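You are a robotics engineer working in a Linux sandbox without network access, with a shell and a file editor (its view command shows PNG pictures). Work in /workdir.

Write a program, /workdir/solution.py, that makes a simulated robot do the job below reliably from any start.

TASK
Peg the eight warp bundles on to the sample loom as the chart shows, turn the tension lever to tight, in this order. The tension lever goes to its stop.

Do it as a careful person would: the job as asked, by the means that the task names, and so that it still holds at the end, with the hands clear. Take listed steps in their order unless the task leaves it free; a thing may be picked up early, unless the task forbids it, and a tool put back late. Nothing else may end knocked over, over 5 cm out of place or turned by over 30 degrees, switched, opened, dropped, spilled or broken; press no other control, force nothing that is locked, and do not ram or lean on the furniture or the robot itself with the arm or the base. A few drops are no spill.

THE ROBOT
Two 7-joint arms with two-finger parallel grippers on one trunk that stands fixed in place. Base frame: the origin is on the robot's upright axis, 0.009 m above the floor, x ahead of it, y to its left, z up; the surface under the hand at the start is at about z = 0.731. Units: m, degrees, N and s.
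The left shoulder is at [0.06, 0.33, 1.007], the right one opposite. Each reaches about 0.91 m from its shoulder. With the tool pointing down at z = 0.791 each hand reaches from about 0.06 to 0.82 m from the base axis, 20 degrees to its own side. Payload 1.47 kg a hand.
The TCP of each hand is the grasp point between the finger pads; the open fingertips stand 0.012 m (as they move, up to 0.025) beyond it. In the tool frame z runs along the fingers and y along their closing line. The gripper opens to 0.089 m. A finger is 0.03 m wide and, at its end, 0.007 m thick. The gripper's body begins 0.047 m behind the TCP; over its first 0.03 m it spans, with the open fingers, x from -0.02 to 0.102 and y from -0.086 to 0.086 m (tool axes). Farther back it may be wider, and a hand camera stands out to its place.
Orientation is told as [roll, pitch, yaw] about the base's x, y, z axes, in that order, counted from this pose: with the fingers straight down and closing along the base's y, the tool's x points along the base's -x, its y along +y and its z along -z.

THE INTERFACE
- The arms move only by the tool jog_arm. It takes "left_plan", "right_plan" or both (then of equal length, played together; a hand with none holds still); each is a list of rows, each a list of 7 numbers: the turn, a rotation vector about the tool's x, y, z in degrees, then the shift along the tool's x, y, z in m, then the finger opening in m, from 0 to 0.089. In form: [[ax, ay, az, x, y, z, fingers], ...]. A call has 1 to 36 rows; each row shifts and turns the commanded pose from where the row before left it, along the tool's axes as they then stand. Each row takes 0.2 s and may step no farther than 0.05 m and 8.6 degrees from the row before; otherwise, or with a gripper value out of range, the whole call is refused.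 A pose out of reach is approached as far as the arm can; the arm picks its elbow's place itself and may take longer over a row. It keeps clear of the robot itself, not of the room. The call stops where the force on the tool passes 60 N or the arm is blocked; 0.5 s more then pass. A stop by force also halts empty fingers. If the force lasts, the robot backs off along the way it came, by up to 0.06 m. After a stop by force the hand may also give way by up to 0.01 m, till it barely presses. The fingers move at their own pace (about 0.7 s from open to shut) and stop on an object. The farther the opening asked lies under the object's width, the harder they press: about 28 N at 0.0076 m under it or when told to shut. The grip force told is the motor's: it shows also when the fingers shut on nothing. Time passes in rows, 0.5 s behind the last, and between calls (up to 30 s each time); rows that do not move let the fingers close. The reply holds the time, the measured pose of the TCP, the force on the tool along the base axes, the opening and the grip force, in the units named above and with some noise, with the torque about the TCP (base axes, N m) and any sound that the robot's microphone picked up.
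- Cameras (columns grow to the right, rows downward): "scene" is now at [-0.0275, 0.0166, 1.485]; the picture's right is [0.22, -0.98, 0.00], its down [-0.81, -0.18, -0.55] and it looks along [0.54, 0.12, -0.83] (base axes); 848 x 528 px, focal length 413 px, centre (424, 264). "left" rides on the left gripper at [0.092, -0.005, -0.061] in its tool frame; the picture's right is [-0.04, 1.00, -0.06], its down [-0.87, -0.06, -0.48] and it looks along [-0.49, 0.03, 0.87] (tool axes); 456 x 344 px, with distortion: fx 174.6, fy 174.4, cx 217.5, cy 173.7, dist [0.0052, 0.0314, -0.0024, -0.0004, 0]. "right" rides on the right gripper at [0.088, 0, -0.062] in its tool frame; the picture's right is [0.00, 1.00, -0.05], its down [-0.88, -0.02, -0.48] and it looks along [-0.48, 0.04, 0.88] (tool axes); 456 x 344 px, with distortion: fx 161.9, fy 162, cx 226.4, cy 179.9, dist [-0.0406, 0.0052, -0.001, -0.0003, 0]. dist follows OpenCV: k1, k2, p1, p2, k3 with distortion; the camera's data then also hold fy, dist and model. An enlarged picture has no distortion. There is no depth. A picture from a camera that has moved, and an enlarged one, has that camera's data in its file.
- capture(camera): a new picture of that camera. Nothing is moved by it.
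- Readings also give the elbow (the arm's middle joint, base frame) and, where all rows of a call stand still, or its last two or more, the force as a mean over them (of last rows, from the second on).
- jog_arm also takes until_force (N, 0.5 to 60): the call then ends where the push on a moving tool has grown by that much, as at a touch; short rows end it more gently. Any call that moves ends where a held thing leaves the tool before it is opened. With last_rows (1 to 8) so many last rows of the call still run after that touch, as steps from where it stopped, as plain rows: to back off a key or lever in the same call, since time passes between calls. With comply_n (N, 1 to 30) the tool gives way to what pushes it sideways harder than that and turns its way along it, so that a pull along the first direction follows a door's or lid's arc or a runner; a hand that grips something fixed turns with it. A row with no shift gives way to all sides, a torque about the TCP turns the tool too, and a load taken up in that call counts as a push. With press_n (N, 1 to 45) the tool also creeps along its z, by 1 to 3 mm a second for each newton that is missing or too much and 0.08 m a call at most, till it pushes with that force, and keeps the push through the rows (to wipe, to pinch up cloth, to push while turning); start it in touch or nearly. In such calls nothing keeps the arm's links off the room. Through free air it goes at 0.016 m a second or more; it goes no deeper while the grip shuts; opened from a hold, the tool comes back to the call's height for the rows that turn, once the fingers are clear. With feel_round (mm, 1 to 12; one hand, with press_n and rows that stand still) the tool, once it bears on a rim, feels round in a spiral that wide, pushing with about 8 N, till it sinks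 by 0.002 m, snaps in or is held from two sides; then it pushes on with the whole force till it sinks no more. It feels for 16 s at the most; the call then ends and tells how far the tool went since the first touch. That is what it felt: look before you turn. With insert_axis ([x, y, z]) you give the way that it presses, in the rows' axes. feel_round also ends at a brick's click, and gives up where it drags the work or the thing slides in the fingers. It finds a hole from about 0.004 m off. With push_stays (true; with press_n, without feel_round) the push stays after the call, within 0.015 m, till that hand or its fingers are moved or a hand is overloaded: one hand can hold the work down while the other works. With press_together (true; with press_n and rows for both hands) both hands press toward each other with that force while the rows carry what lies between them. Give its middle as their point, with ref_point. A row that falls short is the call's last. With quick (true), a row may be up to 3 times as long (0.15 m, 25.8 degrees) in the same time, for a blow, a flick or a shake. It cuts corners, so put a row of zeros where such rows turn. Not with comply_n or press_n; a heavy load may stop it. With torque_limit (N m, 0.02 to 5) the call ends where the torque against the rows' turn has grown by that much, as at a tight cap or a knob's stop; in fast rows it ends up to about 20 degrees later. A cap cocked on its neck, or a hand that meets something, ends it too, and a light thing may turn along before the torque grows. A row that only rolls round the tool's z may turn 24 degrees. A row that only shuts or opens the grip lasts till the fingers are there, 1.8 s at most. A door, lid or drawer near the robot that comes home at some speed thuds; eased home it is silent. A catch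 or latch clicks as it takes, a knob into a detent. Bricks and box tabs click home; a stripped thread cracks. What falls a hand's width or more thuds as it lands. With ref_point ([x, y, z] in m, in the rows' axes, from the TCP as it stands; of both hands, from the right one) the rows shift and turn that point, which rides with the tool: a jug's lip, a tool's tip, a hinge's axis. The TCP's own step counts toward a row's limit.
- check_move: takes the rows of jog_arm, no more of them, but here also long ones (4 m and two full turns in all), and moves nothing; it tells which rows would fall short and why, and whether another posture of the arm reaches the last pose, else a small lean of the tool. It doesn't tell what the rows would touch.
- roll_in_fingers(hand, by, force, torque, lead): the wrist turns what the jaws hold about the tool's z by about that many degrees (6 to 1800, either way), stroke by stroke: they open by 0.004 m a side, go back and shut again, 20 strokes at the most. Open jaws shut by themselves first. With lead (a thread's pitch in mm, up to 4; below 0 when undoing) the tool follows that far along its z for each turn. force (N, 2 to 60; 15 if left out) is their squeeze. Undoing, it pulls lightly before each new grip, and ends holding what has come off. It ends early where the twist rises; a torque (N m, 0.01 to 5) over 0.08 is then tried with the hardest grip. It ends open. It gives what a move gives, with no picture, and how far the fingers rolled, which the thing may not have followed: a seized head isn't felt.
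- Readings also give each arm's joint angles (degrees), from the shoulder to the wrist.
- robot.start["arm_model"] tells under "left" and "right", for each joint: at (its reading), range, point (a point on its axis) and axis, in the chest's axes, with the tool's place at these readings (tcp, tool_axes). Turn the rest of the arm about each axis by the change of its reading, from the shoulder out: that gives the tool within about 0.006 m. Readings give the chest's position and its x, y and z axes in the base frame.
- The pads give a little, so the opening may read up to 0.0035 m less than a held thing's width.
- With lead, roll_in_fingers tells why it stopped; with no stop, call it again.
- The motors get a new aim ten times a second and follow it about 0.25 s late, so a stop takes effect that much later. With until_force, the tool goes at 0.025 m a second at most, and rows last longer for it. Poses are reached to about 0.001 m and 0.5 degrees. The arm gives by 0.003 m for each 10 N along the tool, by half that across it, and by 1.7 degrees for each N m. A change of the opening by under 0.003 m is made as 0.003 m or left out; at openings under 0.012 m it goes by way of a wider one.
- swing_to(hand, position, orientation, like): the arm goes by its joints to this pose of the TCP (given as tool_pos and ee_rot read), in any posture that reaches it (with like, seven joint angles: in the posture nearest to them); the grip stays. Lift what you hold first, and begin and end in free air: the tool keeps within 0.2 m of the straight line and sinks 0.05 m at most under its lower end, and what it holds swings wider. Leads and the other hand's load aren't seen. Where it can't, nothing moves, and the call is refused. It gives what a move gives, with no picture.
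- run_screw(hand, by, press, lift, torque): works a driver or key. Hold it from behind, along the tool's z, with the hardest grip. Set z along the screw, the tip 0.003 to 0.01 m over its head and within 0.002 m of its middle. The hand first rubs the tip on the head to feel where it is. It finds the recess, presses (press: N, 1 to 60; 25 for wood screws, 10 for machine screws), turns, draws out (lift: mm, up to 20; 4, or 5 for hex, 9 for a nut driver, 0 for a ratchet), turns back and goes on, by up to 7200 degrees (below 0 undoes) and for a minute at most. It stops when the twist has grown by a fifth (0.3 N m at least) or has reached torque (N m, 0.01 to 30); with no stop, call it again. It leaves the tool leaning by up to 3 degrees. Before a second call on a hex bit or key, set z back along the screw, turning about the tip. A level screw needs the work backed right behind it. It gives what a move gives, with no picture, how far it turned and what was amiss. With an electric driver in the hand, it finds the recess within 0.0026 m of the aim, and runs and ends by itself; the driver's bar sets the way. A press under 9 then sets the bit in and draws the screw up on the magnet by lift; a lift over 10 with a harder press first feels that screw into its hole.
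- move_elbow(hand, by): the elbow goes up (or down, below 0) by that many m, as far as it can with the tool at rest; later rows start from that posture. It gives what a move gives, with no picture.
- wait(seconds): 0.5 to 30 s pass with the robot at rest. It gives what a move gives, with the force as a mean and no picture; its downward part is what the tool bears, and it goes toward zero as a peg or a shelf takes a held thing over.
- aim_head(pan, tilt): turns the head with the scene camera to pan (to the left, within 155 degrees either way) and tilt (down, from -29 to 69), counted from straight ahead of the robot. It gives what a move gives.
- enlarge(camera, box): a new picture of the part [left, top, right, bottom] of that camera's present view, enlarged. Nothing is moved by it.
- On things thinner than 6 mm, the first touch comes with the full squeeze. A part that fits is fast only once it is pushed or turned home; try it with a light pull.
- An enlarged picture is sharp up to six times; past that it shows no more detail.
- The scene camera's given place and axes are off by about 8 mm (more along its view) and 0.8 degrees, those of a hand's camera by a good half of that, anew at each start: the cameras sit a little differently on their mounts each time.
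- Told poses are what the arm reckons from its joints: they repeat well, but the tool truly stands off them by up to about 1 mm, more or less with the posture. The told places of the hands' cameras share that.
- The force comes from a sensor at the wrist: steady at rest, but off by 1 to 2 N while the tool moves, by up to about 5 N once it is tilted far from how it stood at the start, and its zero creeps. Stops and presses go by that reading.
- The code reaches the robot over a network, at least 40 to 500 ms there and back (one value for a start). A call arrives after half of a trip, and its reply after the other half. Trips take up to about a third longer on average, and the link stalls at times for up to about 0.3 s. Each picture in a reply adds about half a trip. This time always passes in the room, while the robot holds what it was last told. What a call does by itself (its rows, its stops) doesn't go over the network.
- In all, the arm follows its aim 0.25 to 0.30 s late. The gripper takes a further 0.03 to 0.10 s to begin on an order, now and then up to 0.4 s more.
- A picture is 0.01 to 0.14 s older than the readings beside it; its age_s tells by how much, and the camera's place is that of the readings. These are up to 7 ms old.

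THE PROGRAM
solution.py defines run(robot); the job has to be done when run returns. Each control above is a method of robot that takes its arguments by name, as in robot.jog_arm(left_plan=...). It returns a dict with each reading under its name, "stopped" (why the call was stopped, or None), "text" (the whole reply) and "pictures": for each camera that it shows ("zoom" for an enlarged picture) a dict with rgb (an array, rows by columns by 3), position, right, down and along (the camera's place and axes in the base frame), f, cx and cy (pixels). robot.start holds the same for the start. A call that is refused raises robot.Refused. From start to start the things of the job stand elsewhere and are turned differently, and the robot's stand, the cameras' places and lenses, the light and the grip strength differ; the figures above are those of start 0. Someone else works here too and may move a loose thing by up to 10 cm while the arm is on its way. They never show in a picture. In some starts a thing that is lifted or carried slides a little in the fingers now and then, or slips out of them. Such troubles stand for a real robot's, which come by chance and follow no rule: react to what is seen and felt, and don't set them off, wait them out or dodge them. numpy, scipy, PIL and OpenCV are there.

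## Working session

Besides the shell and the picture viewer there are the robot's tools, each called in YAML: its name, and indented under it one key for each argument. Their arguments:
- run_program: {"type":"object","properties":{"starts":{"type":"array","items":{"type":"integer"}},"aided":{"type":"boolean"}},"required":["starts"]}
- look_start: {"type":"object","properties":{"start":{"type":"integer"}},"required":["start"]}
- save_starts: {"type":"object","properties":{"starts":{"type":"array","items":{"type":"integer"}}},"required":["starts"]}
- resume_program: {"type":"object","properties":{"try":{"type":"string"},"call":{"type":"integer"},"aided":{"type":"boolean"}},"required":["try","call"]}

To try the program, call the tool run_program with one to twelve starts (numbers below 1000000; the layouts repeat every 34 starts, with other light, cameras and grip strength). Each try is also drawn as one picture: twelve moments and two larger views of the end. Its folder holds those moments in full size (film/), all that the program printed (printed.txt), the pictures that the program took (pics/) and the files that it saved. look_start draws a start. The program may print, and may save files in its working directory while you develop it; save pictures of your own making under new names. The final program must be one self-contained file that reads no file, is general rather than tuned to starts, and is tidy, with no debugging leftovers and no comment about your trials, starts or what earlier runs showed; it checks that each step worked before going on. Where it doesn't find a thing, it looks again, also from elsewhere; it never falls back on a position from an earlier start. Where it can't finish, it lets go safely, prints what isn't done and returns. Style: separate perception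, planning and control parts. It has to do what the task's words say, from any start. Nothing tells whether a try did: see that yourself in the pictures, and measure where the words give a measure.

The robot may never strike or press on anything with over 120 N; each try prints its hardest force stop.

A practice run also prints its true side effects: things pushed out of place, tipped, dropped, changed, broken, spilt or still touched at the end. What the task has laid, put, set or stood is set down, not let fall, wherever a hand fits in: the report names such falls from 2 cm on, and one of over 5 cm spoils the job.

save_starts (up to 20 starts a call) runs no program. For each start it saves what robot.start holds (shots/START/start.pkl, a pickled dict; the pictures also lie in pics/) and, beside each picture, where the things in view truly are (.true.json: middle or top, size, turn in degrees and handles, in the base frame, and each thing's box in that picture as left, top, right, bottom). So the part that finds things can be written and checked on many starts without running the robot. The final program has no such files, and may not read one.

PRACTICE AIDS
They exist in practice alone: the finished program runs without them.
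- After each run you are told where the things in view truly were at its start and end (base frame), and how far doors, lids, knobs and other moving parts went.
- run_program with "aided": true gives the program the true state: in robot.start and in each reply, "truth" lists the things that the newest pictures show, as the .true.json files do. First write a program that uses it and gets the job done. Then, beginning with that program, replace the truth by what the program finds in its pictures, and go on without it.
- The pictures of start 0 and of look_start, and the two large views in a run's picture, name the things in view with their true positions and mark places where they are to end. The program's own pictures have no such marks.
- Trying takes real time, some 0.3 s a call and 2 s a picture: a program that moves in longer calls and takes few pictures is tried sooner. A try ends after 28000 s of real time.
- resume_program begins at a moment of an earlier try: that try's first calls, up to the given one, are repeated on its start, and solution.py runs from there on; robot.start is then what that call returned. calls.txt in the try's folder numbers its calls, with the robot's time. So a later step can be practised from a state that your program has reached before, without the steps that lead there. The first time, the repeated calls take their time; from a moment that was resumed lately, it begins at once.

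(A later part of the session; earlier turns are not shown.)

run_program:
  starts: [13,18,20,21,51,35,36,38,40,41,42,43]

```text
start 13: the program ran to its end; ended at 1537 s after 897 calls; force stops 0; side effects: none; picture: runs/025_start13/film.png
truly, at the start (base frame, m): warp bundle middle [0.562, 0.319, 0.741]; warp peg middle [0.62, 0.248, 0.74], turned -1.0 degrees; warp peg middle [0.59, 0.383, 0.74], turned 158.0 degrees; warp bundle middle [0.397, -0.298, 0.739]; warp peg middle [0.402, -0.38, 0.74], turned 177.0 degrees; warp peg middle [0.368, -0.265, 0.75], turned -79.0 degrees; warp bundle middle [0.477, 0.523, 0.745]; warp peg middle [0.359, 0.52, 0.746], turned -33.0 degrees; warp peg middle [0.586, 0.542, 0.74], turned -124.0 degrees; warp bundle middle [0.468, -0.126, 0.741]; warp peg middle [0.506, -0.113, 0.746], turned -121.0 degrees; warp peg middle [0.434, -0.092, 0.742], turned 130.0 degrees; warp bundle middle [0.541, 0.601, 0.738]; warp peg middle [0.48, 0.622, 0.74], turned 74.0 degrees; warp peg middle [0.562, 0.609, 0.74], turned 169.0 degrees; warp bundle middle [0.455, -0.345, 0.735]
truly, at the end (base frame, m): warp bundle middle [0.428, 0.227, 0.809]; warp peg middle [0.309, 0.223, 0.817], turned 135.0 degrees; warp peg middle [0.548, 0.232, 0.818], turned 168.0 degrees; warp bundle middle [0.43, 0.197, 0.809]; warp peg middle [0.549, 0.202, 0.817], turned -98.0 degrees; warp bundle middle [0.431, 0.167, 0.808]; warp peg middle [0.55, 0.172, 0.817], turned -42.0 degrees; warp peg middle [0.311, 0.163, 0.818], turned -47.0 degrees; warp bundle middle [0.432, 0.137, 0.808]; warp peg middle [0.551, 0.142, 0.818], turned 137.0 degrees; warp peg middle [0.312, 0.133, 0.817], turned 109.0 degrees; warp bundle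 middle [0.433, 0.107, 0.809]; warp peg middle [0.552, 0.112, 0.818], turned 138.0 degrees; warp peg middle [0.314, 0.103, 0.818], turned 105.0 degrees; warp bundle middle [0.434, 0.077, 0.809]; warp peg middle [0.553, 0.082, 0.817], turned 109.0 degrees
778 Setback: the lever could not be turned.
794 Setback: the lever could not be turned.
810 Setback: the lever could not be turned.
826 Setback: the lever could not be turned.
842 Setback: the lever could not be turned.
858 Setback: the lever could not be turned.
874 Setback: the lever could not be turned.
890 Setback: the lever could not be turned.
896 Not done: the lever is not at tight.

start 18: the program ran to its end; ended at 1573 s after 937 calls; force stops 0; side effects: none; picture: runs/025_start18/film.png
truly, at the start (base frame, m): warp bundle middle [0.473, 0.627, 0.748]; warp peg middle [0.499, 0.655, 0.75], turned 106.0 degrees; warp peg middle [0.421, 0.651, 0.75], turned -140.0 degrees; warp bundle middle [0.582, -0.015, 0.747]; warp peg middle [0.51, -0.013, 0.75], turned 104.0 degrees; warp peg middle [0.665, -0.006, 0.75], turned 4.0 degrees; warp bundle middle [0.446, 0.633, 0.747]; warp peg middle [0.329, 0.615, 0.75], turned -164.0 degrees; warp peg middle [0.553, 0.669, 0.75], turned 40.0 degrees; warp bundle middle [0.438, -0.171, 0.756]; warp peg middle [0.502, -0.149, 0.757], turned 3.0 degrees; warp peg middle [0.344, -0.208, 0.751], turned -173.0 degrees; warp bundle middle [0.447, 0.356, 0.745]; warp peg middle [0.348, 0.341, 0.75], turned -94.0 degrees; warp peg middle [0.514, 0.382, 0.75], turned -175.0 degrees; warp bundle middle [0.421, -0.281, 0.753]
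truly, at the end (base frame, m): warp bundle middle [0.444, 0.276, 0.82]; warp peg middle [0.563, 0.288, 0.828], turned -43.0 degrees; warp peg middle [0.325, 0.264, 0.827], turned -70.0 degrees; warp bundle middle [0.447, 0.246, 0.819]; warp peg middle [0.328, 0.234, 0.827], turned -112.0 degrees; warp peg middle [0.566, 0.258, 0.827], turned -69.0 degrees; warp bundle middle [0.45, 0.216, 0.82]; warp peg middle [0.331, 0.204, 0.829], turned -101.0 degrees; warp peg middle [0.569, 0.228, 0.827], turned 166.0 degrees; warp bundle middle [0.453, 0.186, 0.82]; warp peg middle [0.334, 0.174, 0.827], turned 169.0 degrees; warp peg middle [0.572, 0.198, 0.828], turned -101.0 degrees; warp bundle middle [0.456, 0.156, 0.819]; warp peg middle [0.575, 0.168, 0.827], turned 80.0 degrees; warp peg middle [0.337, 0.144, 0.828], turned -29.0 degrees; warp bundle middle [0.459, 0.127, 0.819]
937 All bundles are pegged on and the lever is at tight.

start 20: the program ran to its end; ended at 1630 s after 876 calls; force stops 0; side effects: none; picture: runs/025_start20/film.png
truly, at the start (base frame, m): warp bundle middle [0.507, 0.327, 0.744]; warp peg middle [0.434, 0.335, 0.743], turned -108.0 degrees; warp peg middle [0.587, 0.328, 0.743], turned 117.0 degrees; warp bundle middle [0.602, -0.034, 0.74]; warp peg middle [0.643, -0.034, 0.743], turned -111.0 degrees; warp peg middle [0.589, -0.074, 0.749], turned 175.0 degrees; warp bundle middle [0.476, 0.61, 0.741]; warp peg middle [0.441, 0.523, 0.749], turned 41.0 degrees; warp peg middle [0.567, 0.665, 0.743], turned 43.0 degrees; warp bundle middle [0.556, -0.172, 0.749]; warp peg middle [0.443, -0.188, 0.749], turned 32.0 degrees; warp peg middle [0.662, -0.182, 0.743], turned -78.0 degrees; warp bundle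 middle [0.509, 0.353, 0.738]; warp peg middle [0.391, 0.358, 0.743], turned 158.0 degrees; warp peg middle [0.629, 0.361, 0.743], turned -74.0 degrees; warp bundle middle [0.379, -0.204, 0.754]
truly, at the end (base frame, m): warp bundle middle [0.495, 0.268, 0.813]; warp peg middle [0.615, 0.268, 0.821], turned 136.0 degrees; warp peg middle [0.376, 0.267, 0.821], turned -169.0 degrees; warp bundle middle [0.495, 0.238, 0.813]; warp peg middle [0.615, 0.238, 0.821], turned -1.0 degrees; warp peg middle [0.376, 0.237, 0.82], turned 130.0 degrees; warp bundle middle [0.495, 0.208, 0.812]; warp peg middle [0.615, 0.208, 0.82], turned 71.0 degrees; warp peg middle [0.376, 0.207, 0.82], turned 101.0 degrees; warp bundle middle [0.495, 0.178, 0.813]; warp peg middle [0.376, 0.177, 0.82], turned -138.0 degrees; warp peg middle [0.615, 0.178, 0.821], turned -49.0 degrees; warp bundle middle [0.495, 0.148, 0.812]; warp peg middle [0.615, 0.148, 0.821], turned 0.0 degrees; warp peg middle [0.376, 0.147, 0.821], turned -179.0 degrees; warp bundle middle [0.495, 0.118, 0.813]
876 All bundles are pegged on and the lever is at tight.

start 21: the program ran to its end; ended at 1304 s after 770 calls; force stops 0; side effects: none; picture: runs/025_start21/film.png
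truly, at the start (base frame, m): warp bundle middle [0.46, 0.373, 0.744]; warp peg middle [0.467, 0.428, 0.748], turned -9.0 degrees; warp peg middle [0.492, 0.39, 0.748], turned 148.0 degrees; warp bundle middle [0.588, -0.312, 0.748]; warp peg middle [0.477, -0.316, 0.748], turned 133.0 degrees; warp peg middle [0.685, -0.265, 0.742], turned -103.0 degrees; warp bundle middle [0.443, 0.576, 0.737]; warp peg middle [0.456, 0.556, 0.742], turned -54.0 degrees; warp peg middle [0.473, 0.595, 0.743], turned -92.0 degrees; warp bundle middle [0.552, -0.162, 0.744]; warp peg middle [0.489, -0.1, 0.742], turned 86.0 degrees; warp peg middle [0.623, -0.134, 0.742], turned 80.0 degrees; warp bundle middle [0.593, 0.412, 0.749]; warp peg middle [0.611, 0.313, 0.742], turned -171.0 degrees; warp peg middle [0.613, 0.521, 0.742], turned 75.0 degrees; warp bundle middle [0.523, -0.33, 0.742]
truly, at the end (base frame, m): warp bundle middle [0.474, 0.171, 0.811]; warp peg middle [0.593, 0.183, 0.819], turned 82.0 degrees; warp peg middle [0.355, 0.159, 0.819], turned -28.0 degrees; warp bundle middle [0.477, 0.141, 0.812]; warp peg middle [0.358, 0.129, 0.82], turned -109.0 degrees; warp peg middle [0.596, 0.153, 0.82], turned -9.0 degrees; warp bundle middle [0.48, 0.111, 0.811]; warp peg middle [0.361, 0.1, 0.819], turned 6.0 degrees; warp peg middle [0.599, 0.123, 0.819], turned 21.0 degrees; warp bundle middle [0.483, 0.081, 0.811]; warp peg middle [0.602, 0.093, 0.819], turned -159.0 degrees; warp peg middle [0.364, 0.07, 0.82], turned -130.0 degrees; warp bundle middle [0.486, 0.052, 0.811]; warp peg middle [0.367, 0.04, 0.819], turned 54.0 degrees; warp peg middle [0.605, 0.063, 0.82], turned -67.0 degrees; warp bundle middle [0.489, 0.022, 0.811]
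751 Setback: the lever went back from its stop.
770 All bundles are pegged on and the lever is at tight.

start 51: the program ran to its end; ended at 1624 s after 832 calls; force stops 0; side effects: none; picture: runs/025_start51/film.png
truly, at the start (base frame, m): warp bundle middle [0.526, 0.302, 0.756]; warp peg middle [0.416, 0.291, 0.756], turned 178.0 degrees; warp peg middle [0.617, 0.255, 0.75], turned 174.0 degrees; warp bundle middle [0.513, -0.311, 0.75]; warp peg middle [0.464, -0.365, 0.756], turned 62.0 degrees; warp peg middle [0.603, -0.293, 0.756], turned 32.0 degrees; warp bundle middle [0.471, 0.452, 0.749]; warp peg middle [0.484, 0.43, 0.756], turned -14.0 degrees; warp peg middle [0.443, 0.543, 0.75], turned 179.0 degrees; warp bundle middle [0.484, -0.173, 0.747]; warp peg middle [0.538, -0.122, 0.75], turned 86.0 degrees; warp peg middle [0.415, -0.189, 0.757], turned -118.0 degrees; warp bundle middle [0.38, 0.359, 0.754]; warp peg middle [0.403, 0.344, 0.756], turned 96.0 degrees; warp peg middle [0.392, 0.383, 0.757], turned -148.0 degrees; warp bundle middle [0.614, -0.384, 0.748]
truly, at the end (base frame, m): warp bundle middle [0.479, 0.146, 0.818]; warp peg middle [0.36, 0.134, 0.827], turned 76.0 degrees; warp peg middle [0.598, 0.158, 0.827], turned 22.0 degrees; warp bundle middle [0.482, 0.116, 0.818]; warp peg middle [0.601, 0.129, 0.827], turned 22.0 degrees; warp peg middle [0.363, 0.104, 0.826], turned -101.0 degrees; warp bundle middle [0.486, 0.086, 0.82]; warp peg middle [0.367, 0.074, 0.827], turned -50.0 degrees; warp peg middle [0.604, 0.099, 0.826], turned -97.0 degrees; warp bundle middle [0.489, 0.057, 0.819]; warp peg middle [0.607, 0.069, 0.827], turned 74.0 degrees; warp peg middle [0.37, 0.044, 0.827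], turned 47.0 degrees; warp bundle middle [0.492, 0.027, 0.819]; warp peg middle [0.373, 0.014, 0.827], turned -126.0 degrees; warp peg middle [0.611, 0.039, 0.827], turned 177.0 degrees; warp bundle middle [0.495, -0.003, 0.819]
832 All bundles are pegged on and the lever is at tight.

start 35: the program ran to its end; ended at 381 s after 265 calls; force stops 0; side effects: none; picture: runs/025_start35/film.png
truly, at the start (base frame, m): warp bundle middle [0.478, 0.448, 0.739]; warp peg middle [0.416, 0.471, 0.744], turned 61.0 degrees; warp peg middle [0.531, 0.511, 0.744], turned 11.0 degrees; warp bundle middle [0.627, -0.246, 0.747]; warp peg middle [0.553, -0.262, 0.744], turned 16.0 degrees; warp peg middle [0.731, -0.244, 0.738], turned -70.0 degrees; warp bundle middle [0.448, 0.361, 0.734]; warp peg middle [0.333, 0.373, 0.738], turned 169.0 degrees; warp peg middle [0.565, 0.354, 0.738], turned -47.0 degrees; warp bundle middle [0.58, -0.246, 0.74]; warp peg middle [0.609, -0.332, 0.738], turned -58.0 degrees; warp peg middle [0.605, -0.223, 0.744], turned -28.0 degrees; warp bundle middle [0.539, 0.388, 0.737]; warp peg middle [0.421, 0.41, 0.744], turned 129.0 degrees; warp peg middle [0.654, 0.354, 0.738], turned -150.0 degrees; warp bundle middle [0.543, -0.164, 0.742]
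truly, at the end (base frame, m): warp bundle middle [0.478, 0.448, 0.739]; warp peg middle [0.416, 0.471, 0.744], turned 61.0 degrees; warp peg middle [0.531, 0.511, 0.744], turned 11.0 degrees; warp bundle middle [0.627, -0.246, 0.747]; warp peg middle [0.553, -0.262, 0.744], turned 16.0 degrees; warp peg middle [0.731, -0.244, 0.738], turned -70.0 degrees; warp bundle middle [0.448, 0.361, 0.734]; warp peg middle [0.333, 0.373, 0.738], turned 169.0 degrees; warp peg middle [0.565, 0.354, 0.738], turned -47.0 degrees; warp bundle middle [0.58, -0.246, 0.74]; warp peg middle [0.609, -0.332, 0.738], turned -58.0 degrees; warp peg middle [0.605, -0.223, 0.744], turned -28.0 degrees; warp bundle middle [0.539, 0.388, 0.737]; warp peg middle [0.421, 0.41, 0.744], turned 129.0 degrees; warp peg middle [0.654, 0.354, 0.738], turned -150.0 degrees; warp bundle middle [0.543, -0.164, 0.742]
36 Setback: the loom's holes could not be measured.
70 Setback: the loom's holes could not be measured.
102 Setback: the loom's holes could not be measured.
134 Setback: the loom's holes could not be measured.
166 Setback: the loom's holes could not be measured.
198 Setback: the loom's holes could not be measured.
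230 Setback: the loom's holes could not be measured.
262 Setback: the loom's holes could not be measured.
265 Not done: lanes 1, 2, 3, 4, 5, 6, 7, 8 are not pegged on.
265 Not done: the lever is not at tight.

start 36: the program ran to its end; ended at 1554 s after 993 calls; force stops 0; side effects: none; picture: runs/025_start36/film.png
truly, at the start (base frame, m): warp bundle middle [0.563, 0.382, 0.76]; warp peg middle [0.453, 0.383, 0.761], turned -80.0 degrees; warp peg middle [0.672, 0.378, 0.755], turned 98.0 degrees; warp bundle middle [0.612, -0.245, 0.76]; warp peg middle [0.506, -0.28, 0.761], turned -104.0 degrees; warp peg middle [0.718, -0.227, 0.755], turned 167.0 degrees; warp bundle middle [0.564, 0.533, 0.761]; warp peg middle [0.509, 0.485, 0.761], turned -98.0 degrees; warp peg middle [0.668, 0.546, 0.755], turned -79.0 degrees; warp bundle middle [0.605, -0.067, 0.749]; warp peg middle [0.497, -0.096, 0.755], turned -75.0 degrees; warp peg middle [0.719, -0.048, 0.755], turned 30.0 degrees; warp bundle middle [0.574, 0.624, 0.751]; warp peg middle [0.598, 0.696, 0.755], turned 43.0 degrees; warp peg middle [0.54, 0.574, 0.755], turned 59.0 degrees; warp bundle middle [0.552, -0.245, 0.758]
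truly, at the end (base frame, m): warp bundle middle [0.517, 0.226, 0.825]; warp peg middle [0.636, 0.236, 0.832], turned 169.0 degrees; warp peg middle [0.398, 0.217, 0.832], turned -104.0 degrees; warp bundle middle [0.52, 0.196, 0.823]; warp peg middle [0.4, 0.187, 0.831], turned -37.0 degrees; warp peg middle [0.639, 0.206, 0.832], turned 15.0 degrees; warp bundle middle [0.522, 0.167, 0.824]; warp peg middle [0.641, 0.176, 0.832], turned 139.0 degrees; warp peg middle [0.403, 0.157, 0.832], turned -42.0 degrees; warp bundle middle [0.524, 0.137, 0.824]; warp peg middle [0.405, 0.127, 0.832], turned -69.0 degrees; warp peg middle [0.644, 0.146, 0.831], turned 112.0 degrees; warp bundle middle [0.527, 0.107, 0.823]; warp peg middle [0.408, 0.097, 0.832], turned -102.0 degrees; warp peg middle [0.646, 0.117, 0.831], turned 111.0 degrees; warp bundle middle [0.529, 0.077, 0.823]
993 All bundles are pegged on and the lever is at tight.

start 38: the program ran to its end; ended at 1858 s after 973 calls; force stops 0; side effects: none; picture: runs/025_start38/film.png
truly, at the start (base frame, m): warp bundle middle [0.444, 0.462, 0.753]; warp peg middle [0.414, 0.572, 0.752], turned 45.0 degrees; warp peg middle [0.496, 0.406, 0.759], turned -62.0 degrees; warp bundle middle [0.338, -0.275, 0.748]; warp peg middle [0.327, -0.274, 0.752], turned 54.0 degrees; warp peg middle [0.301, -0.302, 0.752], turned -133.0 degrees; warp bundle middle [0.416, 0.476, 0.753]; warp peg middle [0.385, 0.5, 0.758], turned 4.0 degrees; warp peg middle [0.402, 0.378, 0.758], turned -142.0 degrees; warp bundle middle [0.571, -0.246, 0.758]; warp peg middle [0.466, -0.226, 0.758], turned 154.0 degrees; warp peg middle [0.674, -0.21, 0.752], turned -63.0 degrees; warp bundle middle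 [0.48, 0.286, 0.747]; warp peg middle [0.414, 0.285, 0.752], turned 154.0 degrees; warp peg middle [0.547, 0.276, 0.752], turned -142.0 degrees; warp bundle middle [0.565, -0.014, 0.769]
truly, at the end (base frame, m): warp bundle middle [0.461, 0.19, 0.822]; warp peg middle [0.58, 0.202, 0.829], turned -159.0 degrees; warp peg middle [0.342, 0.177, 0.829], turned -99.0 degrees; warp bundle middle [0.464, 0.16, 0.822]; warp peg middle [0.583, 0.173, 0.83], turned -171.0 degrees; warp peg middle [0.345, 0.147, 0.83], turned -127.0 degrees; warp bundle middle [0.467, 0.13, 0.821]; warp peg middle [0.348, 0.118, 0.829], turned 107.0 degrees; warp peg middle [0.586, 0.143, 0.831], turned 144.0 degrees; warp bundle middle [0.471, 0.1, 0.822]; warp peg middle [0.352, 0.088, 0.829], turned 140.0 degrees; warp peg middle [0.59, 0.113, 0.83], turned 111.0 degrees; warp bundle middle [0.474, 0.07, 0.821]; warp peg middle [0.592, 0.083, 0.83], turned 143.0 degrees; warp peg middle [0.355, 0.058, 0.83], turned -71.0 degrees; warp bundle middle [0.477, 0.041, 0.822]
973 All bundles are pegged on and the lever is at tight.

start 40: the program ran to its end; ended at 1745 s after 1088 calls; force stops 0; side effects: none; picture: runs/025_start40/film.png
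truly, at the start (base frame, m): warp bundle middle [0.487, 0.422, 0.754]; warp peg middle [0.37, 0.405, 0.755], turned -16.0 degrees; warp peg middle [0.598, 0.428, 0.749], turned 121.0 degrees; warp bundle middle [0.371, -0.239, 0.755]; warp peg middle [0.357, -0.352, 0.749], turned 118.0 degrees; warp peg middle [0.385, -0.125, 0.755], turned -41.0 degrees; warp bundle middle [0.329, 0.451, 0.76]; warp peg middle [0.311, 0.356, 0.749], turned 80.0 degrees; warp peg middle [0.388, 0.477, 0.755], turned -30.0 degrees; warp bundle middle [0.525, -0.192, 0.755]; warp peg middle [0.405, -0.199, 0.755], turned -67.0 degrees; warp peg middle [0.637, -0.193, 0.749], turned -134.0 degrees; warp bundle middle [0.444, 0.422, 0.754]; warp peg middle [0.36, 0.459, 0.755], turned -179.0 degrees; warp peg middle [0.472, 0.448, 0.755], turned 99.0 degrees; warp bundle middle [0.415, -0.233, 0.749]
truly, at the end (base frame, m): warp bundle middle [0.442, 0.258, 0.818]; warp peg middle [0.561, 0.266, 0.826], turned -3.0 degrees; warp peg middle [0.323, 0.25, 0.826], turned -41.0 degrees; warp bundle middle [0.444, 0.228, 0.818]; warp peg middle [0.325, 0.22, 0.827], turned -74.0 degrees; warp peg middle [0.563, 0.236, 0.826], turned 169.0 degrees; warp bundle middle [0.446, 0.198, 0.818]; warp peg middle [0.327, 0.19, 0.826], turned 138.0 degrees; warp peg middle [0.565, 0.206, 0.826], turned 169.0 degrees; warp bundle middle [0.448, 0.168, 0.818]; warp peg middle [0.329, 0.16, 0.826], turned 139.0 degrees; warp peg middle [0.567, 0.176, 0.826], turned -130.0 degrees; warp bundle middle [0.45, 0.138, 0.818]; warp peg middle [0.331, 0.13, 0.826], turned -68.0 degrees; warp peg middle [0.569, 0.147, 0.826], turned -154.0 degrees; warp bundle middle [0.452, 0.108, 0.818]
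1087 All bundles are pegged on and the lever is at tight.

start 41: the program ran to its end; ended at 1464 s after 931 calls; force stops 0; side effects: none; picture: runs/025_start41/film.png
truly, at the start (base frame, m): warp bundle middle [0.417, 0.43, 0.753]; warp peg middle [0.343, 0.473, 0.758], turned -129.0 degrees; warp peg middle [0.47, 0.471, 0.758], turned 98.0 degrees; warp bundle middle [0.553, -0.297, 0.756]; warp peg middle [0.483, -0.359, 0.752], turned -82.0 degrees; warp peg middle [0.658, -0.295, 0.752], turned -177.0 degrees; warp bundle middle [0.403, 0.416, 0.754]; warp peg middle [0.392, 0.397, 0.758], turned 6.0 degrees; warp peg middle [0.424, 0.332, 0.752], turned -74.0 degrees; warp bundle middle [0.413, -0.106, 0.751]; warp peg middle [0.334, -0.102, 0.752], turned -80.0 degrees; warp peg middle [0.44, -0.059, 0.752], turned 174.0 degrees; warp bundle middle [0.431, 0.308, 0.747]; warp peg middle [0.318, 0.295, 0.752], turned 153.0 degrees; warp peg middle [0.505, 0.338, 0.752], turned 109.0 degrees; warp bundle middle [0.476, -0.353, 0.75]
truly, at the end (base frame, m): warp bundle middle [0.434, 0.228, 0.821]; warp peg middle [0.314, 0.22, 0.829], turned -93.0 degrees; warp peg middle [0.553, 0.235, 0.829], turned -25.0 degrees; warp bundle middle [0.436, 0.198, 0.821]; warp peg middle [0.555, 0.205, 0.829], turned 55.0 degrees; warp peg middle [0.316, 0.191, 0.829], turned -58.0 degrees; warp bundle middle [0.437, 0.168, 0.821]; warp peg middle [0.318, 0.161, 0.829], turned -102.0 degrees; warp peg middle [0.557, 0.175, 0.829], turned -116.0 degrees; warp bundle middle [0.439, 0.138, 0.822]; warp peg middle [0.559, 0.145, 0.829], turned 163.0 degrees; warp peg middle [0.32, 0.131, 0.83], turned 133.0 degrees; warp bundle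 middle [0.441, 0.108, 0.822]; warp peg middle [0.322, 0.101, 0.83], turned -70.0 degrees; warp peg middle [0.561, 0.115, 0.83], turned 34.0 degrees; warp bundle middle [0.443, 0.078, 0.822]
930 All bundles are pegged on and the lever is at tight.

start 42: the program ran to its end; ended at 1632 s after 864 calls; force stops 0; side effects: none; picture: runs/025_start42/film.png
truly, at the start (base frame, m): warp bundle middle [0.494, 0.384, 0.756]; warp peg middle [0.49, 0.381, 0.756], turned 3.0 degrees; warp peg middle [0.571, 0.357, 0.75], turned 57.0 degrees; warp bundle middle [0.566, -0.273, 0.757]; warp peg middle [0.457, -0.287, 0.756], turned 157.0 degrees; warp peg middle [0.65, -0.308, 0.75], turned 132.0 degrees; warp bundle middle [0.459, 0.375, 0.755]; warp peg middle [0.53, 0.322, 0.75], turned 52.0 degrees; warp peg middle [0.435, 0.385, 0.759], turned -154.0 degrees; warp bundle middle [0.541, -0.238, 0.756]; warp peg middle [0.436, -0.28, 0.756], turned -177.0 degrees; warp peg middle [0.656, -0.223, 0.75], turned -86.0 degrees; warp bundle middle [0.495, 0.367, 0.756]; warp peg middle [0.401, 0.371, 0.756], turned 109.0 degrees; warp peg middle [0.604, 0.389, 0.75], turned 76.0 degrees; warp bundle middle [0.559, -0.295, 0.756]
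truly, at the end (base frame, m): warp bundle middle [0.425, 0.207, 0.82]; warp peg middle [0.306, 0.194, 0.827], turned -99.0 degrees; warp peg middle [0.544, 0.219, 0.828], turned 9.0 degrees; warp bundle middle [0.428, 0.177, 0.819]; warp peg middle [0.309, 0.165, 0.828], turned 51.0 degrees; warp peg middle [0.547, 0.189, 0.827], turned 103.0 degrees; warp bundle middle [0.431, 0.147, 0.82]; warp peg middle [0.55, 0.159, 0.828], turned 111.0 degrees; warp peg middle [0.312, 0.135, 0.828], turned 141.0 degrees; warp bundle middle [0.434, 0.117, 0.819]; warp peg middle [0.315, 0.105, 0.828], turned 59.0 degrees; warp peg middle [0.553, 0.129, 0.827], turned -109.0 degrees; warp bundle middle [0.437, 0.087, 0.819]; warp peg middle [0.318, 0.075, 0.827], turned 53.0 degrees; warp peg middle [0.556, 0.099, 0.828], turned 171.0 degrees; warp bundle middle [0.44, 0.057, 0.818]
864 All bundles are pegged on and the lever is at tight.

start 43: the program ran to its end; ended at 1855 s after 957 calls; force stops 0; side effects: none; picture: runs/025_start43/film.png
truly, at the start (base frame, m): warp bundle middle [0.542, 0.38, 0.744]; warp peg middle [0.441, 0.418, 0.744], turned 176.0 degrees; warp peg middle [0.651, 0.364, 0.738], turned 137.0 degrees; warp bundle middle [0.65, -0.284, 0.747]; warp peg middle [0.701, -0.34, 0.738], turned 149.0 degrees; warp peg middle [0.68, -0.286, 0.738], turned 60.0 degrees; warp bundle middle [0.547, 0.484, 0.744]; warp peg middle [0.447, 0.456, 0.744], turned -160.0 degrees; warp peg middle [0.652, 0.507, 0.738], turned 179.0 degrees; warp bundle middle [0.574, -0.232, 0.744]; warp peg middle [0.463, -0.266, 0.744], turned 33.0 degrees; warp peg middle [0.684, -0.224, 0.738], turned 167.0 degrees; warp bundle middle [0.499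, 0.285, 0.733]; warp peg middle [0.439, 0.288, 0.738], turned 98.0 degrees; warp peg middle [0.603, 0.283, 0.738], turned 34.0 degrees; warp bundle middle [0.562, -0.166, 0.739]
truly, at the end (base frame, m): warp bundle middle [0.491, 0.206, 0.808]; warp peg middle [0.371, 0.201, 0.816], turned -12.0 degrees; warp peg middle [0.61, 0.212, 0.816], turned -143.0 degrees; warp bundle middle [0.492, 0.176, 0.807]; warp peg middle [0.373, 0.171, 0.815], turned -99.0 degrees; warp peg middle [0.611, 0.182, 0.815], turned 138.0 degrees; warp bundle middle [0.493, 0.146, 0.807]; warp peg middle [0.613, 0.152, 0.815], turned -43.0 degrees; warp peg middle [0.374, 0.141, 0.816], turned -76.0 degrees; warp bundle middle [0.495, 0.116, 0.808]; warp peg middle [0.375, 0.111, 0.815], turned -166.0 degrees; warp peg middle [0.614, 0.122, 0.816], turned -15.0 degrees; warp bundle middle [0.496, 0.086, 0.808]; warp peg middle [0.616, 0.091, 0.815], turned 103.0 degrees; warp peg middle [0.377, 0.081, 0.816], turned 109.0 degrees; warp bundle middle [0.498, 0.056, 0.808]
957 All bundles are pegged on and the lever is at tight.
```

```bash
cd /workdir; cat dev/lg.sh; bash dev/lg.sh runs/025_start13 | tail -150 | head -60 | cut -c1-260; echo ......; bash dev/lg.sh runs/025_start21 | tail -50 | cut -c1-220
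```

```text
#!/bin/bash
# compact log
f=$1/log.txt; [ -f $f ] || f=$1/printed.txt
sed -e 's/the force on the tool changed by as much as was asked; the commanded pose now lies on the row.s line, as far along as the tool got/FORCE/; s/; the commanded pose is now the measured one//; s/jog_arm //; s/array//g; s/np.float64//g; s/stopped in //; s/  */ /g' $f
[442 t=794] seek inspect 0.72 [-0.0124 -0.0004 0.0375] [-0.46 -0. 0.89] gap 4.2
[442 t=794] inspect [119.6285 163.3207 77.9362] [(0, ([0.9, 0. , 0.7])), (7, ([ 0.7, 0. , -0.3]))]
[442 t=794] LANE 4 [('left', (0.23), 0), ('right', (0.0), 0)]
[446 t=804] refit [-1.2 0.2 -0.6]
[446 t=804] hole [0.3 0.9 0. ]
[447 t=804] refit [-0.7 -0.1 0. ]
[447 t=804] hole [-0. -0.4 0. ]
[452 t=811] push left [-0. -1. 4.] z 853.8 clicks 8
[453 t=812] enter left True [-0.1 0.4 -8.2] [ 0.4 -0.6 1.3]
[457 t=815] push right [-1. -0. 2.] z 853.8 clicks 8
[457 t=815] enter right True [ 0.2 -0.3 -7. ] [-0.6 -0.3 2.5]
[463 t=820] ! push_down None ['heard: snap'] [(0.0155, ([ 1.3, -1.2, 5.1])), (0.0155, ([-0.3, 0.3, 1.1]))]
[463 t=820] push left [ 1. -1. 6.] z 848.7 clicks 9
[470 t=826] ! push_down None ['heard: snap'] [(0.0155, ([ 2.8, -1. , 0.6])), (0.0155, ([-0.7, 0.5, 8. ]))]
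[470 t=826] push right [-1. 1. 8.] z 847.2 clicks 10
[475 t=831] seated
[476 t=831] seated
[486 t=845] survey {0: (1, 41, '')}
[486 t=845] CHOOSE lane 1 END 2.5 [ 0.067 -0.5008 -0.0524] [ 0. 0. -1.]
[490 t=861] seek look_again 0.89 [ 0.0619 -0.5095 -0.0667] [-0.09 -1. 0. ] gap 1.6
[490 t=861] again END 2.41 [ 0.0656 -0.5008 -0.0501] [ 0.17 -0.02 -0.98]
[496 t=870] felt False [-0.1 0.2 -0.4] [ 0.5 -0.3 0.1]
[497 t=872] pinched 0.0468 [-0.007 -0.0124 0.0162] [ 0.2 -0.9 3. ]
[507 t=895] hook check 2
[510 t=912] seek seek 0.83 [ 0.4508 -0.141 1.2644] [ 0.08 -0.21 0.98] gap 7.0
[511 t=912] seek seek 0.83 [ 0.4508 -0.1406 1.2642] [ 0.07 -0.21 0.98] gap 7.4
[512 t=912] seek seek 0.84 [ 0.4508 -0.1405 1.2642] [ 0.07 -0.21 0.97] gap 7.3
[517 t=920] catch left 0.0155 length 0.236 [ 24. 23. 16. 116. 147. 112. 30.]
[521 t=928] let_hang right 0.0608
[523 t=931] seek seek 0.7 [ 0.452 -0.1438 1.2658] [ 0.03 -0.28 0.96] gap 8.9
[524 t=931] seek seek 0.69 [ 0.452 -0.1426 1.2665] [ 0.04 -0.28 0.96] gap 10.5
[525 t=931] seek seek 0.69 [ 0.452 -0.1425 1.2665] [ 0.04 -0.28 0.96] gap 9.1
[530 t=939] catch right 0.0155 length 0.236 [ 7. 16. 8. 139. 151. 148. 49.]
[532 t=946] seek inspect 0.81 [-0.0102 0.0002 0.0407] [-0.36 -0. 0.93] gap 2.1
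[533 t=946] seek inspect 0.71 [-0.0128 -0.0004 0.0381] [-0.45 -0. 0.89] gap 4.2
[533 t=946] inspect [204.8534 141.4317 155.5155] [(1, ([0.6, 0. , 1.9])), (7, ([0.1, 0. , 0.2]))]
[533 t=946] LANE 1 [('left', (0.23), 0), ('right', (-0.0), 0)]
[537 t=957] refit [-1.7 -0.4 -0.9]
[537 t=957] hole [0.1 0.7 0. ]
[538 t=957] refit [-0.8 -0.1 -0.2]
[538 t=957] hole [-0.2 -0.5 0. ]
[544 t=964] push left [-1. -1. 3.] z 855.0 clicks 10
[545 t=965] enter left True [ 0.2 0. -8. ] [-0.7 -0.6 2.8]
[550 t=969] push right [-1. -2. 4.] z 852.7 clicks 10
[551 t=970] enter right True [-0.1 0.4 -8.8] [0.7 0.6 0.8]
[557 t=975] ! push_down None ['heard: snap'] [(0.0155, ([0.5, 0.2, 7.3])), (0.0155, ([ 0.6, -0.4, -0.2]))]
[557 t=975] push left [ 1. -0. 8.] z 849.3 clicks 11
[568 t=984] ! push_down None ['heard: snap'] [(0.0155, ([ 3.4, 0.2, -0.5])), (0.0155, ([-0.2, -0.7, 8.8]))]
[568 t=984] push right [-0. -0. 9.] z 847.2 clicks 12
[573 t=989] seated
[574 t=989] seated
[584 t=1003] survey {5: (2, 59, '')}
[584 t=1003] CHOOSE lane 5 HEAD 1.44 [ 0.1973 -0.4873 -0.0498] [ 0. 0. -1.]
[587 t=1015] seek look_again 0.9 [ 0.2151 -0.4625 -0.0661] [0.66 0.75 0.01] gap 2.5
[587 t=1015] again HEAD 1.65 [ 0.1949 -0.4854 -0.0498] [ 0. 0. -1.]
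[593 t=1024] felt True [ 0.7 -0.4 3. ] [-1.7 0. 5.9]
[596 t=1026] pinched 0.0155 [-0.0087 -0.0018 0.0201] [-0.3 -0.1 3. ]
[603 t=1057] seek seek 0.82 [ 0.4445 -0.1338 1.2682] [-0.15 -0.19 0.97] gap 14.6
[604 t=1057] seek seek 0.82 [ 0.4444 -0.134 1.2683] [-0.15 -0.19 0.97] gap 7.8
[605 t=1057] seek seek 0.81 [ 0.4444 -0.1338 1.2681] [-0.15 -0.19 0.97] gap 8.0
......
[612 t=1068] enter right True [-0.1 -0.4 -3.4] [ 0.7 0. -0.2]
[617 t=1072] ! push_down None ['heard: snap'] [(0.0156, ([-0.3, -1.2, 6.4])), (0.0156, ([-0.9, 0.1, -0.3]))]
[617 t=1072] push left [-0. -1. 6.] z 852.4 clicks 13
[628 t=1080] ! push_down None ['heard: snap'] [(0.0156, ([ 0.4, -1.3, 3.1])), (0.0156, ([-1.9, 0. , 10.3]))]
[628 t=1080] push right [-1. -0. 10.] z 850.1 clicks 14
[634 t=1086] seated
[635 t=1086] seated
[645 t=1100] survey {2: (2, 42, '')}
[645 t=1100] CHOOSE lane 2 HEAD 1.59 [ 0.1425 0.5169 -0.0413] [ 0.37 0.19 -0.91]
[648 t=1112] seek look_again 0.84 [ 0.1586 0.5336 -0.0637] [ 0.66 0.73 -0.19] gap 3.5
[648 t=1112] again HEAD 1.44 [ 0.1444 0.5186 -0.0435] [ 0.26 0.25 -0.93]
[654 t=1121] felt False [ 0.8 -0.5 0.9] [-0.1 -0.4 -0.4]
[655 t=1122] pinched 0.016 [-0.0061 -0.0016 0.0141] [0.3 0.7 1.1]
[661 t=1149] seek seek 0.89 [ 0.4921 -0.1431 1.2673] [-0.19 0.17 0.97] gap 11.5
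[662 t=1149] seek seek 0.88 [ 0.492 -0.1431 1.2673] [-0.19 0.17 0.97] gap 8.2
[663 t=1149] seek seek 0.88 [ 0.492 -0.1431 1.2672] [-0.19 0.17 0.97] gap 8.2
[668 t=1157] catch right 0.016 length 0.236 [ 5. 14. -2. 132. 136. 136. 53.]
[672 t=1166] let_hang left 0.0597
[674 t=1168] seek seek 0.83 [ 0.491 -0.1426 1.2672] [-0.05 -0.25 0.97] gap 7.2
[675 t=1168] seek seek 0.85 [ 0.4911 -0.1425 1.2671] [-0.05 -0.26 0.96] gap 8.6
[676 t=1168] seek seek 0.85 [ 0.491 -0.143 1.2674] [-0.05 -0.25 0.97] gap 7.6
[681 t=1177] catch left 0.0156 length 0.236 [ 35. 26. 1. 110. 151. 111. 38.]
[683 t=1182] seek inspect 0.81 [-0.0095 0. 0.041 ] [-0.32 0.02 0.95] gap 2.5
[684 t=1182] seek inspect 0.78 [-0.0092 -0.0012 0.0388] [-0.33 -0.01 0.94] gap 2.1
[684 t=1182] inspect [ 64.8315 101.4675 197.251 ] [(1, ([0.6, 0. , 1.9])), (1, ([ 1. , 0. , -0.3]))]
[684 t=1182] LANE 2 [('left', (0.23), 0), ('right', (-0.0), 0)]
[688 t=1193] refit [-1.4 0.7 -0.4]
[688 t=1193] hole [ 0.4 -0.5 0. ]
[689 t=1193] refit [-1.4 0.2 -0.5]
[689 t=1193] hole [0.6 0.8 0. ]
[694 t=1199] push left [ 0. -0. 2.] z 858.3 clicks 14
[694 t=1199] enter left True [ 0.1 0.2 -7.5] [ 0.5 -0.2 1.8]
[698 t=1203] push right [1. 0. 2.] z 856.4 clicks 14
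[698 t=1203] enter right True [ 0. -0.1 -7.1] [1.1 0. 2.3]
[703 t=1207] ! push_down None ['heard: snap'] [(0.0156, ([ 0.4, -0.6, 5.7])), (0.016, ([-1. , 0.3, 1.5]))]
[703 t=1207] push left [1. 0. 5.] z 850.8 clicks 15
[710 t=1212] ! push_down None ['heard: snap'] [(0.0156, ([ 2.2, -2. , 2.3])), (0.016, ([-2. , -0.3, 7.5]))]
[710 t=1212] push right [-1. -1. 8.] z 849.4 clicks 16
[717 t=1218] seated
[718 t=1218] seated
[723 t=1230] lever 34.0
[723 t=1230] hold [-0. -0. 0.]
[748 t=1263] stop at -25.383830209186474
[751 t=1269] lever -17.0
[751 t=1269] >>> Setback: the lever went back from its stop.
[755 t=1272] lever -24.0
[755 t=1272] hold [-0. 12. 0.]
[766 t=1295] stop at -26.368408785462023
[769 t=1302] lever -25.0
[770 t=1304] >>> All bundles are pegged on and the lever is at tight.
```

```bash
cd /workdir && head -50 runs/025_start35/log.txt | cut -c1-240; ls runs/025_start35 | head -20; cat src/c_loom.py src/g_lever.py; cat dev/trace.py
```

```text
[36 t=54] >>> Setback: the loom's holes could not be measured.
[70 t=103] >>> Setback: the loom's holes could not be measured.
[102 t=148] >>> Setback: the loom's holes could not be measured.
[134 t=192] >>> Setback: the loom's holes could not be measured.
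[166 t=237] >>> Setback: the loom's holes could not be measured.
[198 t=284] >>> Setback: the loom's holes could not be measured.
[230 t=329] >>> Setback: the loom's holes could not be measured.
[262 t=376] >>> Setback: the loom's holes could not be measured.
[265 t=381] >>> Not done: lanes 1, 2, 3, 4, 5, 6, 7, 8 are not pegged on.
[265 t=381] >>> Not done: the lever is not at tight.
calls.txt
film
film.png
log.txt
pics
printed.txt
solution.py
# ======================================================================================
# Perception: the loom
# ======================================================================================

LANES = 8
APRON, BACK = 0, 1
HOLE_RADIUS = 0.005
USUAL_PITCH = 0.03
ROUGH_BAR_HEIGHT = 0.80


@dataclass
class Loom:
    """Its frame lies on the apron bar's top amid the holes, x toward the back bar, y toward lane 1."""
    frame: np.ndarray
    pitch: float
    span: float

    @staticmethod
    def from_numbers(numbers):
        return Loom(pose_of(numbers[:3], turn(Z, np.degrees(numbers[3]))), *numbers[4:6])

    def numbers(self):
        return np.r_[self.frame[:3, 3], np.radians(self.yaw), self.pitch, self.span]

    @property
    def yaw(self):
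        return heading(self.frame[:3, 0])

    @property
    def holes(self):
        """Indexed by bar and lane."""
        across = np.outer((LANES - 1) / 2 - np.arange(LANES), Y) * self.pitch
        return apply(self.frame, np.stack([across, across + self.span * X]))

    def point(self, x, y, z):
        return apply(self.frame, [x, y, z])

    def local(self, points):
        return apply(inverse(self.frame), points)


def centre_hole(view, guess):
    """The middle of the round hole near this point, on the point's level; None if there is none.

    A hole's bush may mirror the light, so it is told from the wood by any change of colour.
    """
    angles = np.linspace(0.0, 2 * np.pi, 32, endpoint=False)
    spokes = np.column_stack([np.cos(angles), np.sin(angles), 0 * angles])
    radii = np.linspace(0.001, 0.0075, 53)
    terms = np.column_stack([spokes[:, :2], np.ones(len(spokes))])
    for _ in range(3):
        if not view.shows(guess + radii[-1] * spokes).all():
            return None
        rgb = view.colours(guess + spokes[:, None] * radii[:, None])
        change = norm(rgb - np.median(rgb[:, -6:], (0, 1)))
        contrast = np.median(change[:, :12])
        wood = (change < 0.5 * contrast) & (radii > 0.002)
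        wood[:, -1] = True
        edge = radii[wood.argmax(1)]
        fit = np.linalg.lstsq(terms, edge, rcond=None)[0]
        guess = guess + [fit[0], fit[1], 0.0]
    is_round = np.std(edge - terms @ fit) < 0.0004 and abs(fit[2] - HOLE_RADIUS) < 0.0012
    return guess if is_round and contrast > 15 else None


def hole_spots(view, middle, reach):
    """Points of the level through `middle` that look like holes."""
    ticks = np.arange(-reach, reach, 0.001)
    points = middle + lattice(ticks, ticks, [0.0])[:, :, 0]
    rgb = view.colours(points)
    greyness = cv2.morphologyEx(blur(rgb[..., 0] - rgb[..., 2], 1.0), cv2.MORPH_BLACKHAT, disc(7.5))
    spots = [centre_hole(view, points[i, j]) for i, j in peaks(blur(greyness, 2.0) * view.shows(points), 9, 10.0)[:250]]
    return np.array([spot for spot in spots if spot is not None]).reshape(-1, 3)


def find_loom(view, middle):
    """The loom as two parallel rows of eight evenly spaced holes; None if they are not in view."""
    spots = hole_spots(view, middle, 0.36)
    if len(spots) < 2 * LANES - 2:
        return None
    tree = cKDTree(spots)
    rows = []
    for left, right in itertools.permutations(spots, 2):
        if 0.17 < norm(left - right) < 0.26 and abs(wrap(heading(left - right) - 90.0)) < 50.0:
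            hits = np.sum(tree.query(np.linspace(left, right, LANES))[0] < 0.002)
            if hits >= LANES - 1:
                rows.append((hits, (left + right) / 2, left - right))
    best, most = None, 0
    for (hits, apron, across), (more_hits, back, _) in itertools.permutations(rows, 2):
        frame = pose_of(apron, turn(Z, heading(across) - 90.0))
        span, offset, _ = apply(inverse(frame), back)
        if 0.17 < span < 0.29 and abs(offset) < 0.012 and hits + more_hits > most:
            scale = USUAL_PITCH * (LANES - 1) / norm(across)
            frame[:3, 3] = view.eye + scale * (apron - view.eye)
            best, most = Loom(frame, USUAL_PITCH, scale * span), hits + more_hits
    return best


def sight_holes(view, loom):
    """Pairs of a hole's flat index and its pixel, for the holes found near where they should be."""
    spots = hole_spots(view, loom.holes.mean((0, 1)), 0.19)
    if len(spots) < 4:
        return []
    tree, found = cKDTree(spots), []
    for bar, row in enumerate(loom.holes):
        offsets = [d for d in (spots[:, None] - row).reshape(-1, 3) if norm(d) < 0.025] + [np.zeros(3)]
        offset = max(offsets, key=lambda d: np.sum(tree.query(row + d)[0] < 0.009) - 30 * norm(d))
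        gaps, nearest = tree.query(row + offset)
        if np.sum(gaps < 0.011) >= 3:
            found += [(bar * LANES + lane, view.project(spots[nearest[lane]])) for lane in np.flatnonzero(gaps < 0.011)]
    return found


def adjust(loom, sightings):
    """Fit the loom and the error of each camera's mount to holes sighted from many sides.

    sightings maps a camera to pairs of a view and what sight_holes found in it.
    Returns the loom, each camera's correction and the typical miss in metres.
    """
    def corrections(numbers):
        return {camera: pose_of(six[:3], Rotation.from_rotvec(six[3:]).as_matrix())
                for camera, six in zip(sightings, numbers[6:].reshape(-1, 6))}

    def misses(numbers):
        holes = Loom.from_numbers(numbers).holes.reshape(-1, 3)
        result = []
        for camera, correction in corrections(numbers).items():
            for view, found in sightings[camera]:
                points = holes[[k for k, _ in found]]
                error = view.seen_from(view.pose @ correction).project(points) - [pixel for _, pixel in found]
                result.append((error * norm(points - view.eye)[:, None] / view.f).ravel())
        return np.concatenate(result)

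    likely = np.r_[loom.numbers()[:4], USUAL_PITCH, loom.span, np.zeros(6 * len(sightings))]
    spread = np.r_[[0.05] * 4, 0.0003, 0.01, np.tile([0.004] * 3 + [0.01] * 3, len(sightings))]
    fit = optimize.least_squares(lambda n: np.r_[misses(n) / 0.001, (n - likely) / spread], likely,
                                 loss="soft_l1", x_scale=0.001)
    return Loom.from_numbers(fit.x), corrections(fit.x), float(np.median(np.abs(misses(fit.x))))


# ======================================================================================
# Perception: the tension lever (in the loom's frame)
# ======================================================================================

LEVER_PIVOT = np.array([-0.046, -0.157, -0.018])
KNOB_MIDDLE, KNOB_RADIUS = 0.076, 0.012


def lever_angle(view):
    """How far the lever leans toward the back bar, which is its slack side; None if its knob is not seen."""
    angles, scores = np.arange(-50.0, 61.0), []
    for angle in angles:
        lever = Peg(LEVER_PIVOT, turn(Y, angle) @ Z)
        across = np.outer(KNOB_RADIUS * np.array([-1.3, -0.7, 0.0, 0.7, 1.3]), lever.facing(view.eye)[:3, 1])
        knob = np.sqrt(view.colours(lever.at(KNOB_MIDDLE + np.linspace(-0.011, 0.011, 9))[:, None] + across))
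        stem = np.sqrt(view.colours(lever.at(np.linspace(0.02, 0.045, 9))[None]))
        colour = np.median(knob[:, 1:-1], (0, 1))
        scores.append(np.minimum(norm(knob[:, [0, -1]] - colour), 3.0).mean() - norm(knob[:, 1:-1] - colour).mean()
                      + np.clip(stem - colour, -1.0, 2.0).mean())
    return angles[ndimage.gaussian_filter1d(scores, 1.5).argmax()] if max(scores) > 2.0 else None




# ---- development tracing ----
import pickle, time, functools, traceback
np.set_printoptions(precision=4, suppress=True, linewidth=200)
RIG=[None]; OUT=[]
_print=print; TROUBLES=[]
def log(*a):
    with open('log.txt','a') as f: _print(f"[{getattr(RIG[0],'n',0)} t={RIG[0].readings['t']:.0f}]",*a,file=f)
def print(*a): log('>>>',*a); _print(RIG[0].n,*a)
def pk(o):
    if isinstance(o,View): return dict(view=1,rgb=np.clip(o.rgb,0,255).astype(np.uint8),pose=o.pose,f=o.f,centre=o.centre)
    if isinstance(o,(list,tuple)): return [pk(x) for x in o]
    if isinstance(o,dict): return {k:pk(x) for k,x in o.items()}
    return o
def keep(tag,o): pickle.dump(pk(o),open(f"d_{RIG[0].n:04d}_{tag}.pkl",'wb'))
def hook(owner,name,after=None,before=None):
    g=globals(); f=g[name] if owner is None else getattr(owner,name)
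    def w(*a,**k):
        if before: before(*a,**k)
        r=f(*a,**k)
        if after: after(r,*a,**k)
        return r
    g.__setitem__(name,w) if owner is None else setattr(owner,name,w)
import sys
def who(n=3):
    f=sys._getframe(n)
    while f.f_code.co_name in ('w','move','grip','carry','<lambda>','<genexpr>','move_over','swing'): f=f.f_back
    return f.f_code.co_name
def _call(r,rig,control,**k):
    RIG[0]=rig; rig.n=getattr(rig,'n',0)+1
    h=[l for l in r['text'].split('\n') if l.startswith('heard')]
    if r.get('stopped') or h: log('  !',who(),control,r.get('stopped'),h,[(x.width,x.force) for x in rig.hands])
hook(Rig,'call',_call)
def _at(hand,reply,loaded=False):
    if not loaded and not reply['stopped'] and not hand.is_at(hand.aim): log('  ! astray',who(),hand.name,hand.pose[:3,3]-hand.aim[:3,3],rotvec(hand.aim[:3,:3].T@hand.pose[:3,:3]),hand.joints,reply['text'][:200].replace('\n','|'))
hook(Hand,'arrived',before=_at)
def _seek(r,view,guesses,*a):
    log('  seek',who(),round(r[1],2),r[0].seat,r[0].axis.round(2),'gap',round(r[0].gap(guesses[0])*1000,1)); keep('peg_'+who(),[view,r[0].seat,r[0].axis,r[1]])
hook(None,'seek_peg',_seek)
def _fb(r,view,pegs,pal): log('survey',{b.lane:(len(b.pegs),int(b.shows.sum()),b.under or '') for b in r}); keep('survey',[view,[(p.seat,p.axis) for p in pegs],pal,np.ones(3)])
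hook(None,'find_bundles',_fb)
def _kind(g): return 'CORD' if not g.peg else 'END' if g.opening>0.04 else 'head' if g.opening<0.03 else 'HEAD'
hook(None,'find_by_cord',lambda r,v,a,l,c:log('by cord',l,r and (int(r.shows.sum()),r.cord.mean(0))))
hook(None,'knob_hold',lambda r,*a:log('hold',roll_pitch_yaw(r[:3,:3]@FINGERS_DOWN.T).round()))
hook(Table,'choose',lambda r,t:log('CHOOSE lane',r[1].lane,_kind(r[0]),round(r[0].cost,2),r[0].pose[:3,3],r[0].pose[:3,2].round(2)))
def _la(r,t,h,g): log('  again',_kind(r),round(r.cost,2),r.pose[:3,3],r.pose[:3,2].round(2))
hook(Table,'look_again',_la)
hook(Hand,'feel_toward',lambda r,h,goal,step,f,most:log('  felt',r,((h.pose[:3,3]-goal[:3,3])*1000).round(1),h.force-f))
hook(Hand,'let_go',before=lambda h,o:who() in ('pinch','lift','catch') and (log('  LET GO',who(),h.width,h.force),keep('view_fail',h.enlarge([0,0,456,344]))))
hook(Table,'pinch',lambda r,t,h,*a:log('pinched',h.width,h.held and h.held.at(HEAD_MIDDLE),h.force))
hook(Table,'hangs_alone',lambda r,t,h,b:r or log('HOOKED'))
hook(Table,'look_out',lambda r,t,h,*a:h.has_peg and (log('  hook check',len(r[1])),keep('view_hook',r[0])))
hook(Table,'lay_down',lambda r,t,h:log('laid down',t.loom.local(h.pose[:3,3])))
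hook(Station,'catch',lambda r,s,h:log('catch',h.name,h.width,'length',round(s.length,3),h.joints.round()))
hook(Station,'let_hang',lambda r,s,h:log('let_hang',h.name,h.width))
hook(Station,'inspect',lambda r,s:log('inspect',r,[h.held and (round(angle_between(h.held.axis,HELD.axis)),((h.held.at(HEAD_MIDDLE)-HELD.at(HEAD_MIDDLE))*1000).round(1)) for h in s.rig.hands]))
hook(None,'share_out',lambda r,hands,loom,lane:log('LANE',lane,[(h.name,loom.local(s.hole)[0].round(2),round(s.yaw-loom.yaw)) for h,s in r.items()]))
hook(None,'enter',lambda r,h,s,f:log('enter',h.name,r,((apply(h.pose,h.held.at(PIN_TIP))-s.hole)*1000).round(1),h.force-f))
hook(None,'is_seated',lambda r,v,h:log('seated' if r else 'NOT SEATED'))
hook(None,'press_home',lambda r,h,s:log('PRESS',h.name,r))
hook(None,'refit_held',lambda r,v,h:log('refit','FAILED' if r is h else ((r.seat-h.seat)*1000).round(1)))
def _look(r,h,*a):
    w=who()
    if w in ('bring_over','sits'): keep('view_'+w,[r,h.pose,h.held and [h.held.seat,h.held.axis],a[0]])
hook(Hand,'look',_look)
def _ch(r,v,g):
    if who()=='bring_over': log('hole',None if r is None else ((r-g)*1000).round(1))
hook(None,'centre_hole',_ch)
hook(Hand,'relax',before=lambda h,f:who()=='push_down' and log('  push',h.name,(h.force-f).round(),'z',round(h.pose[2,3]*1000,1),'clicks',h.rig.clicks))
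hook(None,'lever_angle',lambda r,v:(log('lever',r),keep('lever',v)))
hook(None,'pull_lever',lambda r,*a:log('stop at',r))
hook(None,'measure_loom',lambda r,rig,l:(log('loom',r.numbers()),keep('loom',[r.numbers(),[h.correction for h in rig.hands]])))
```

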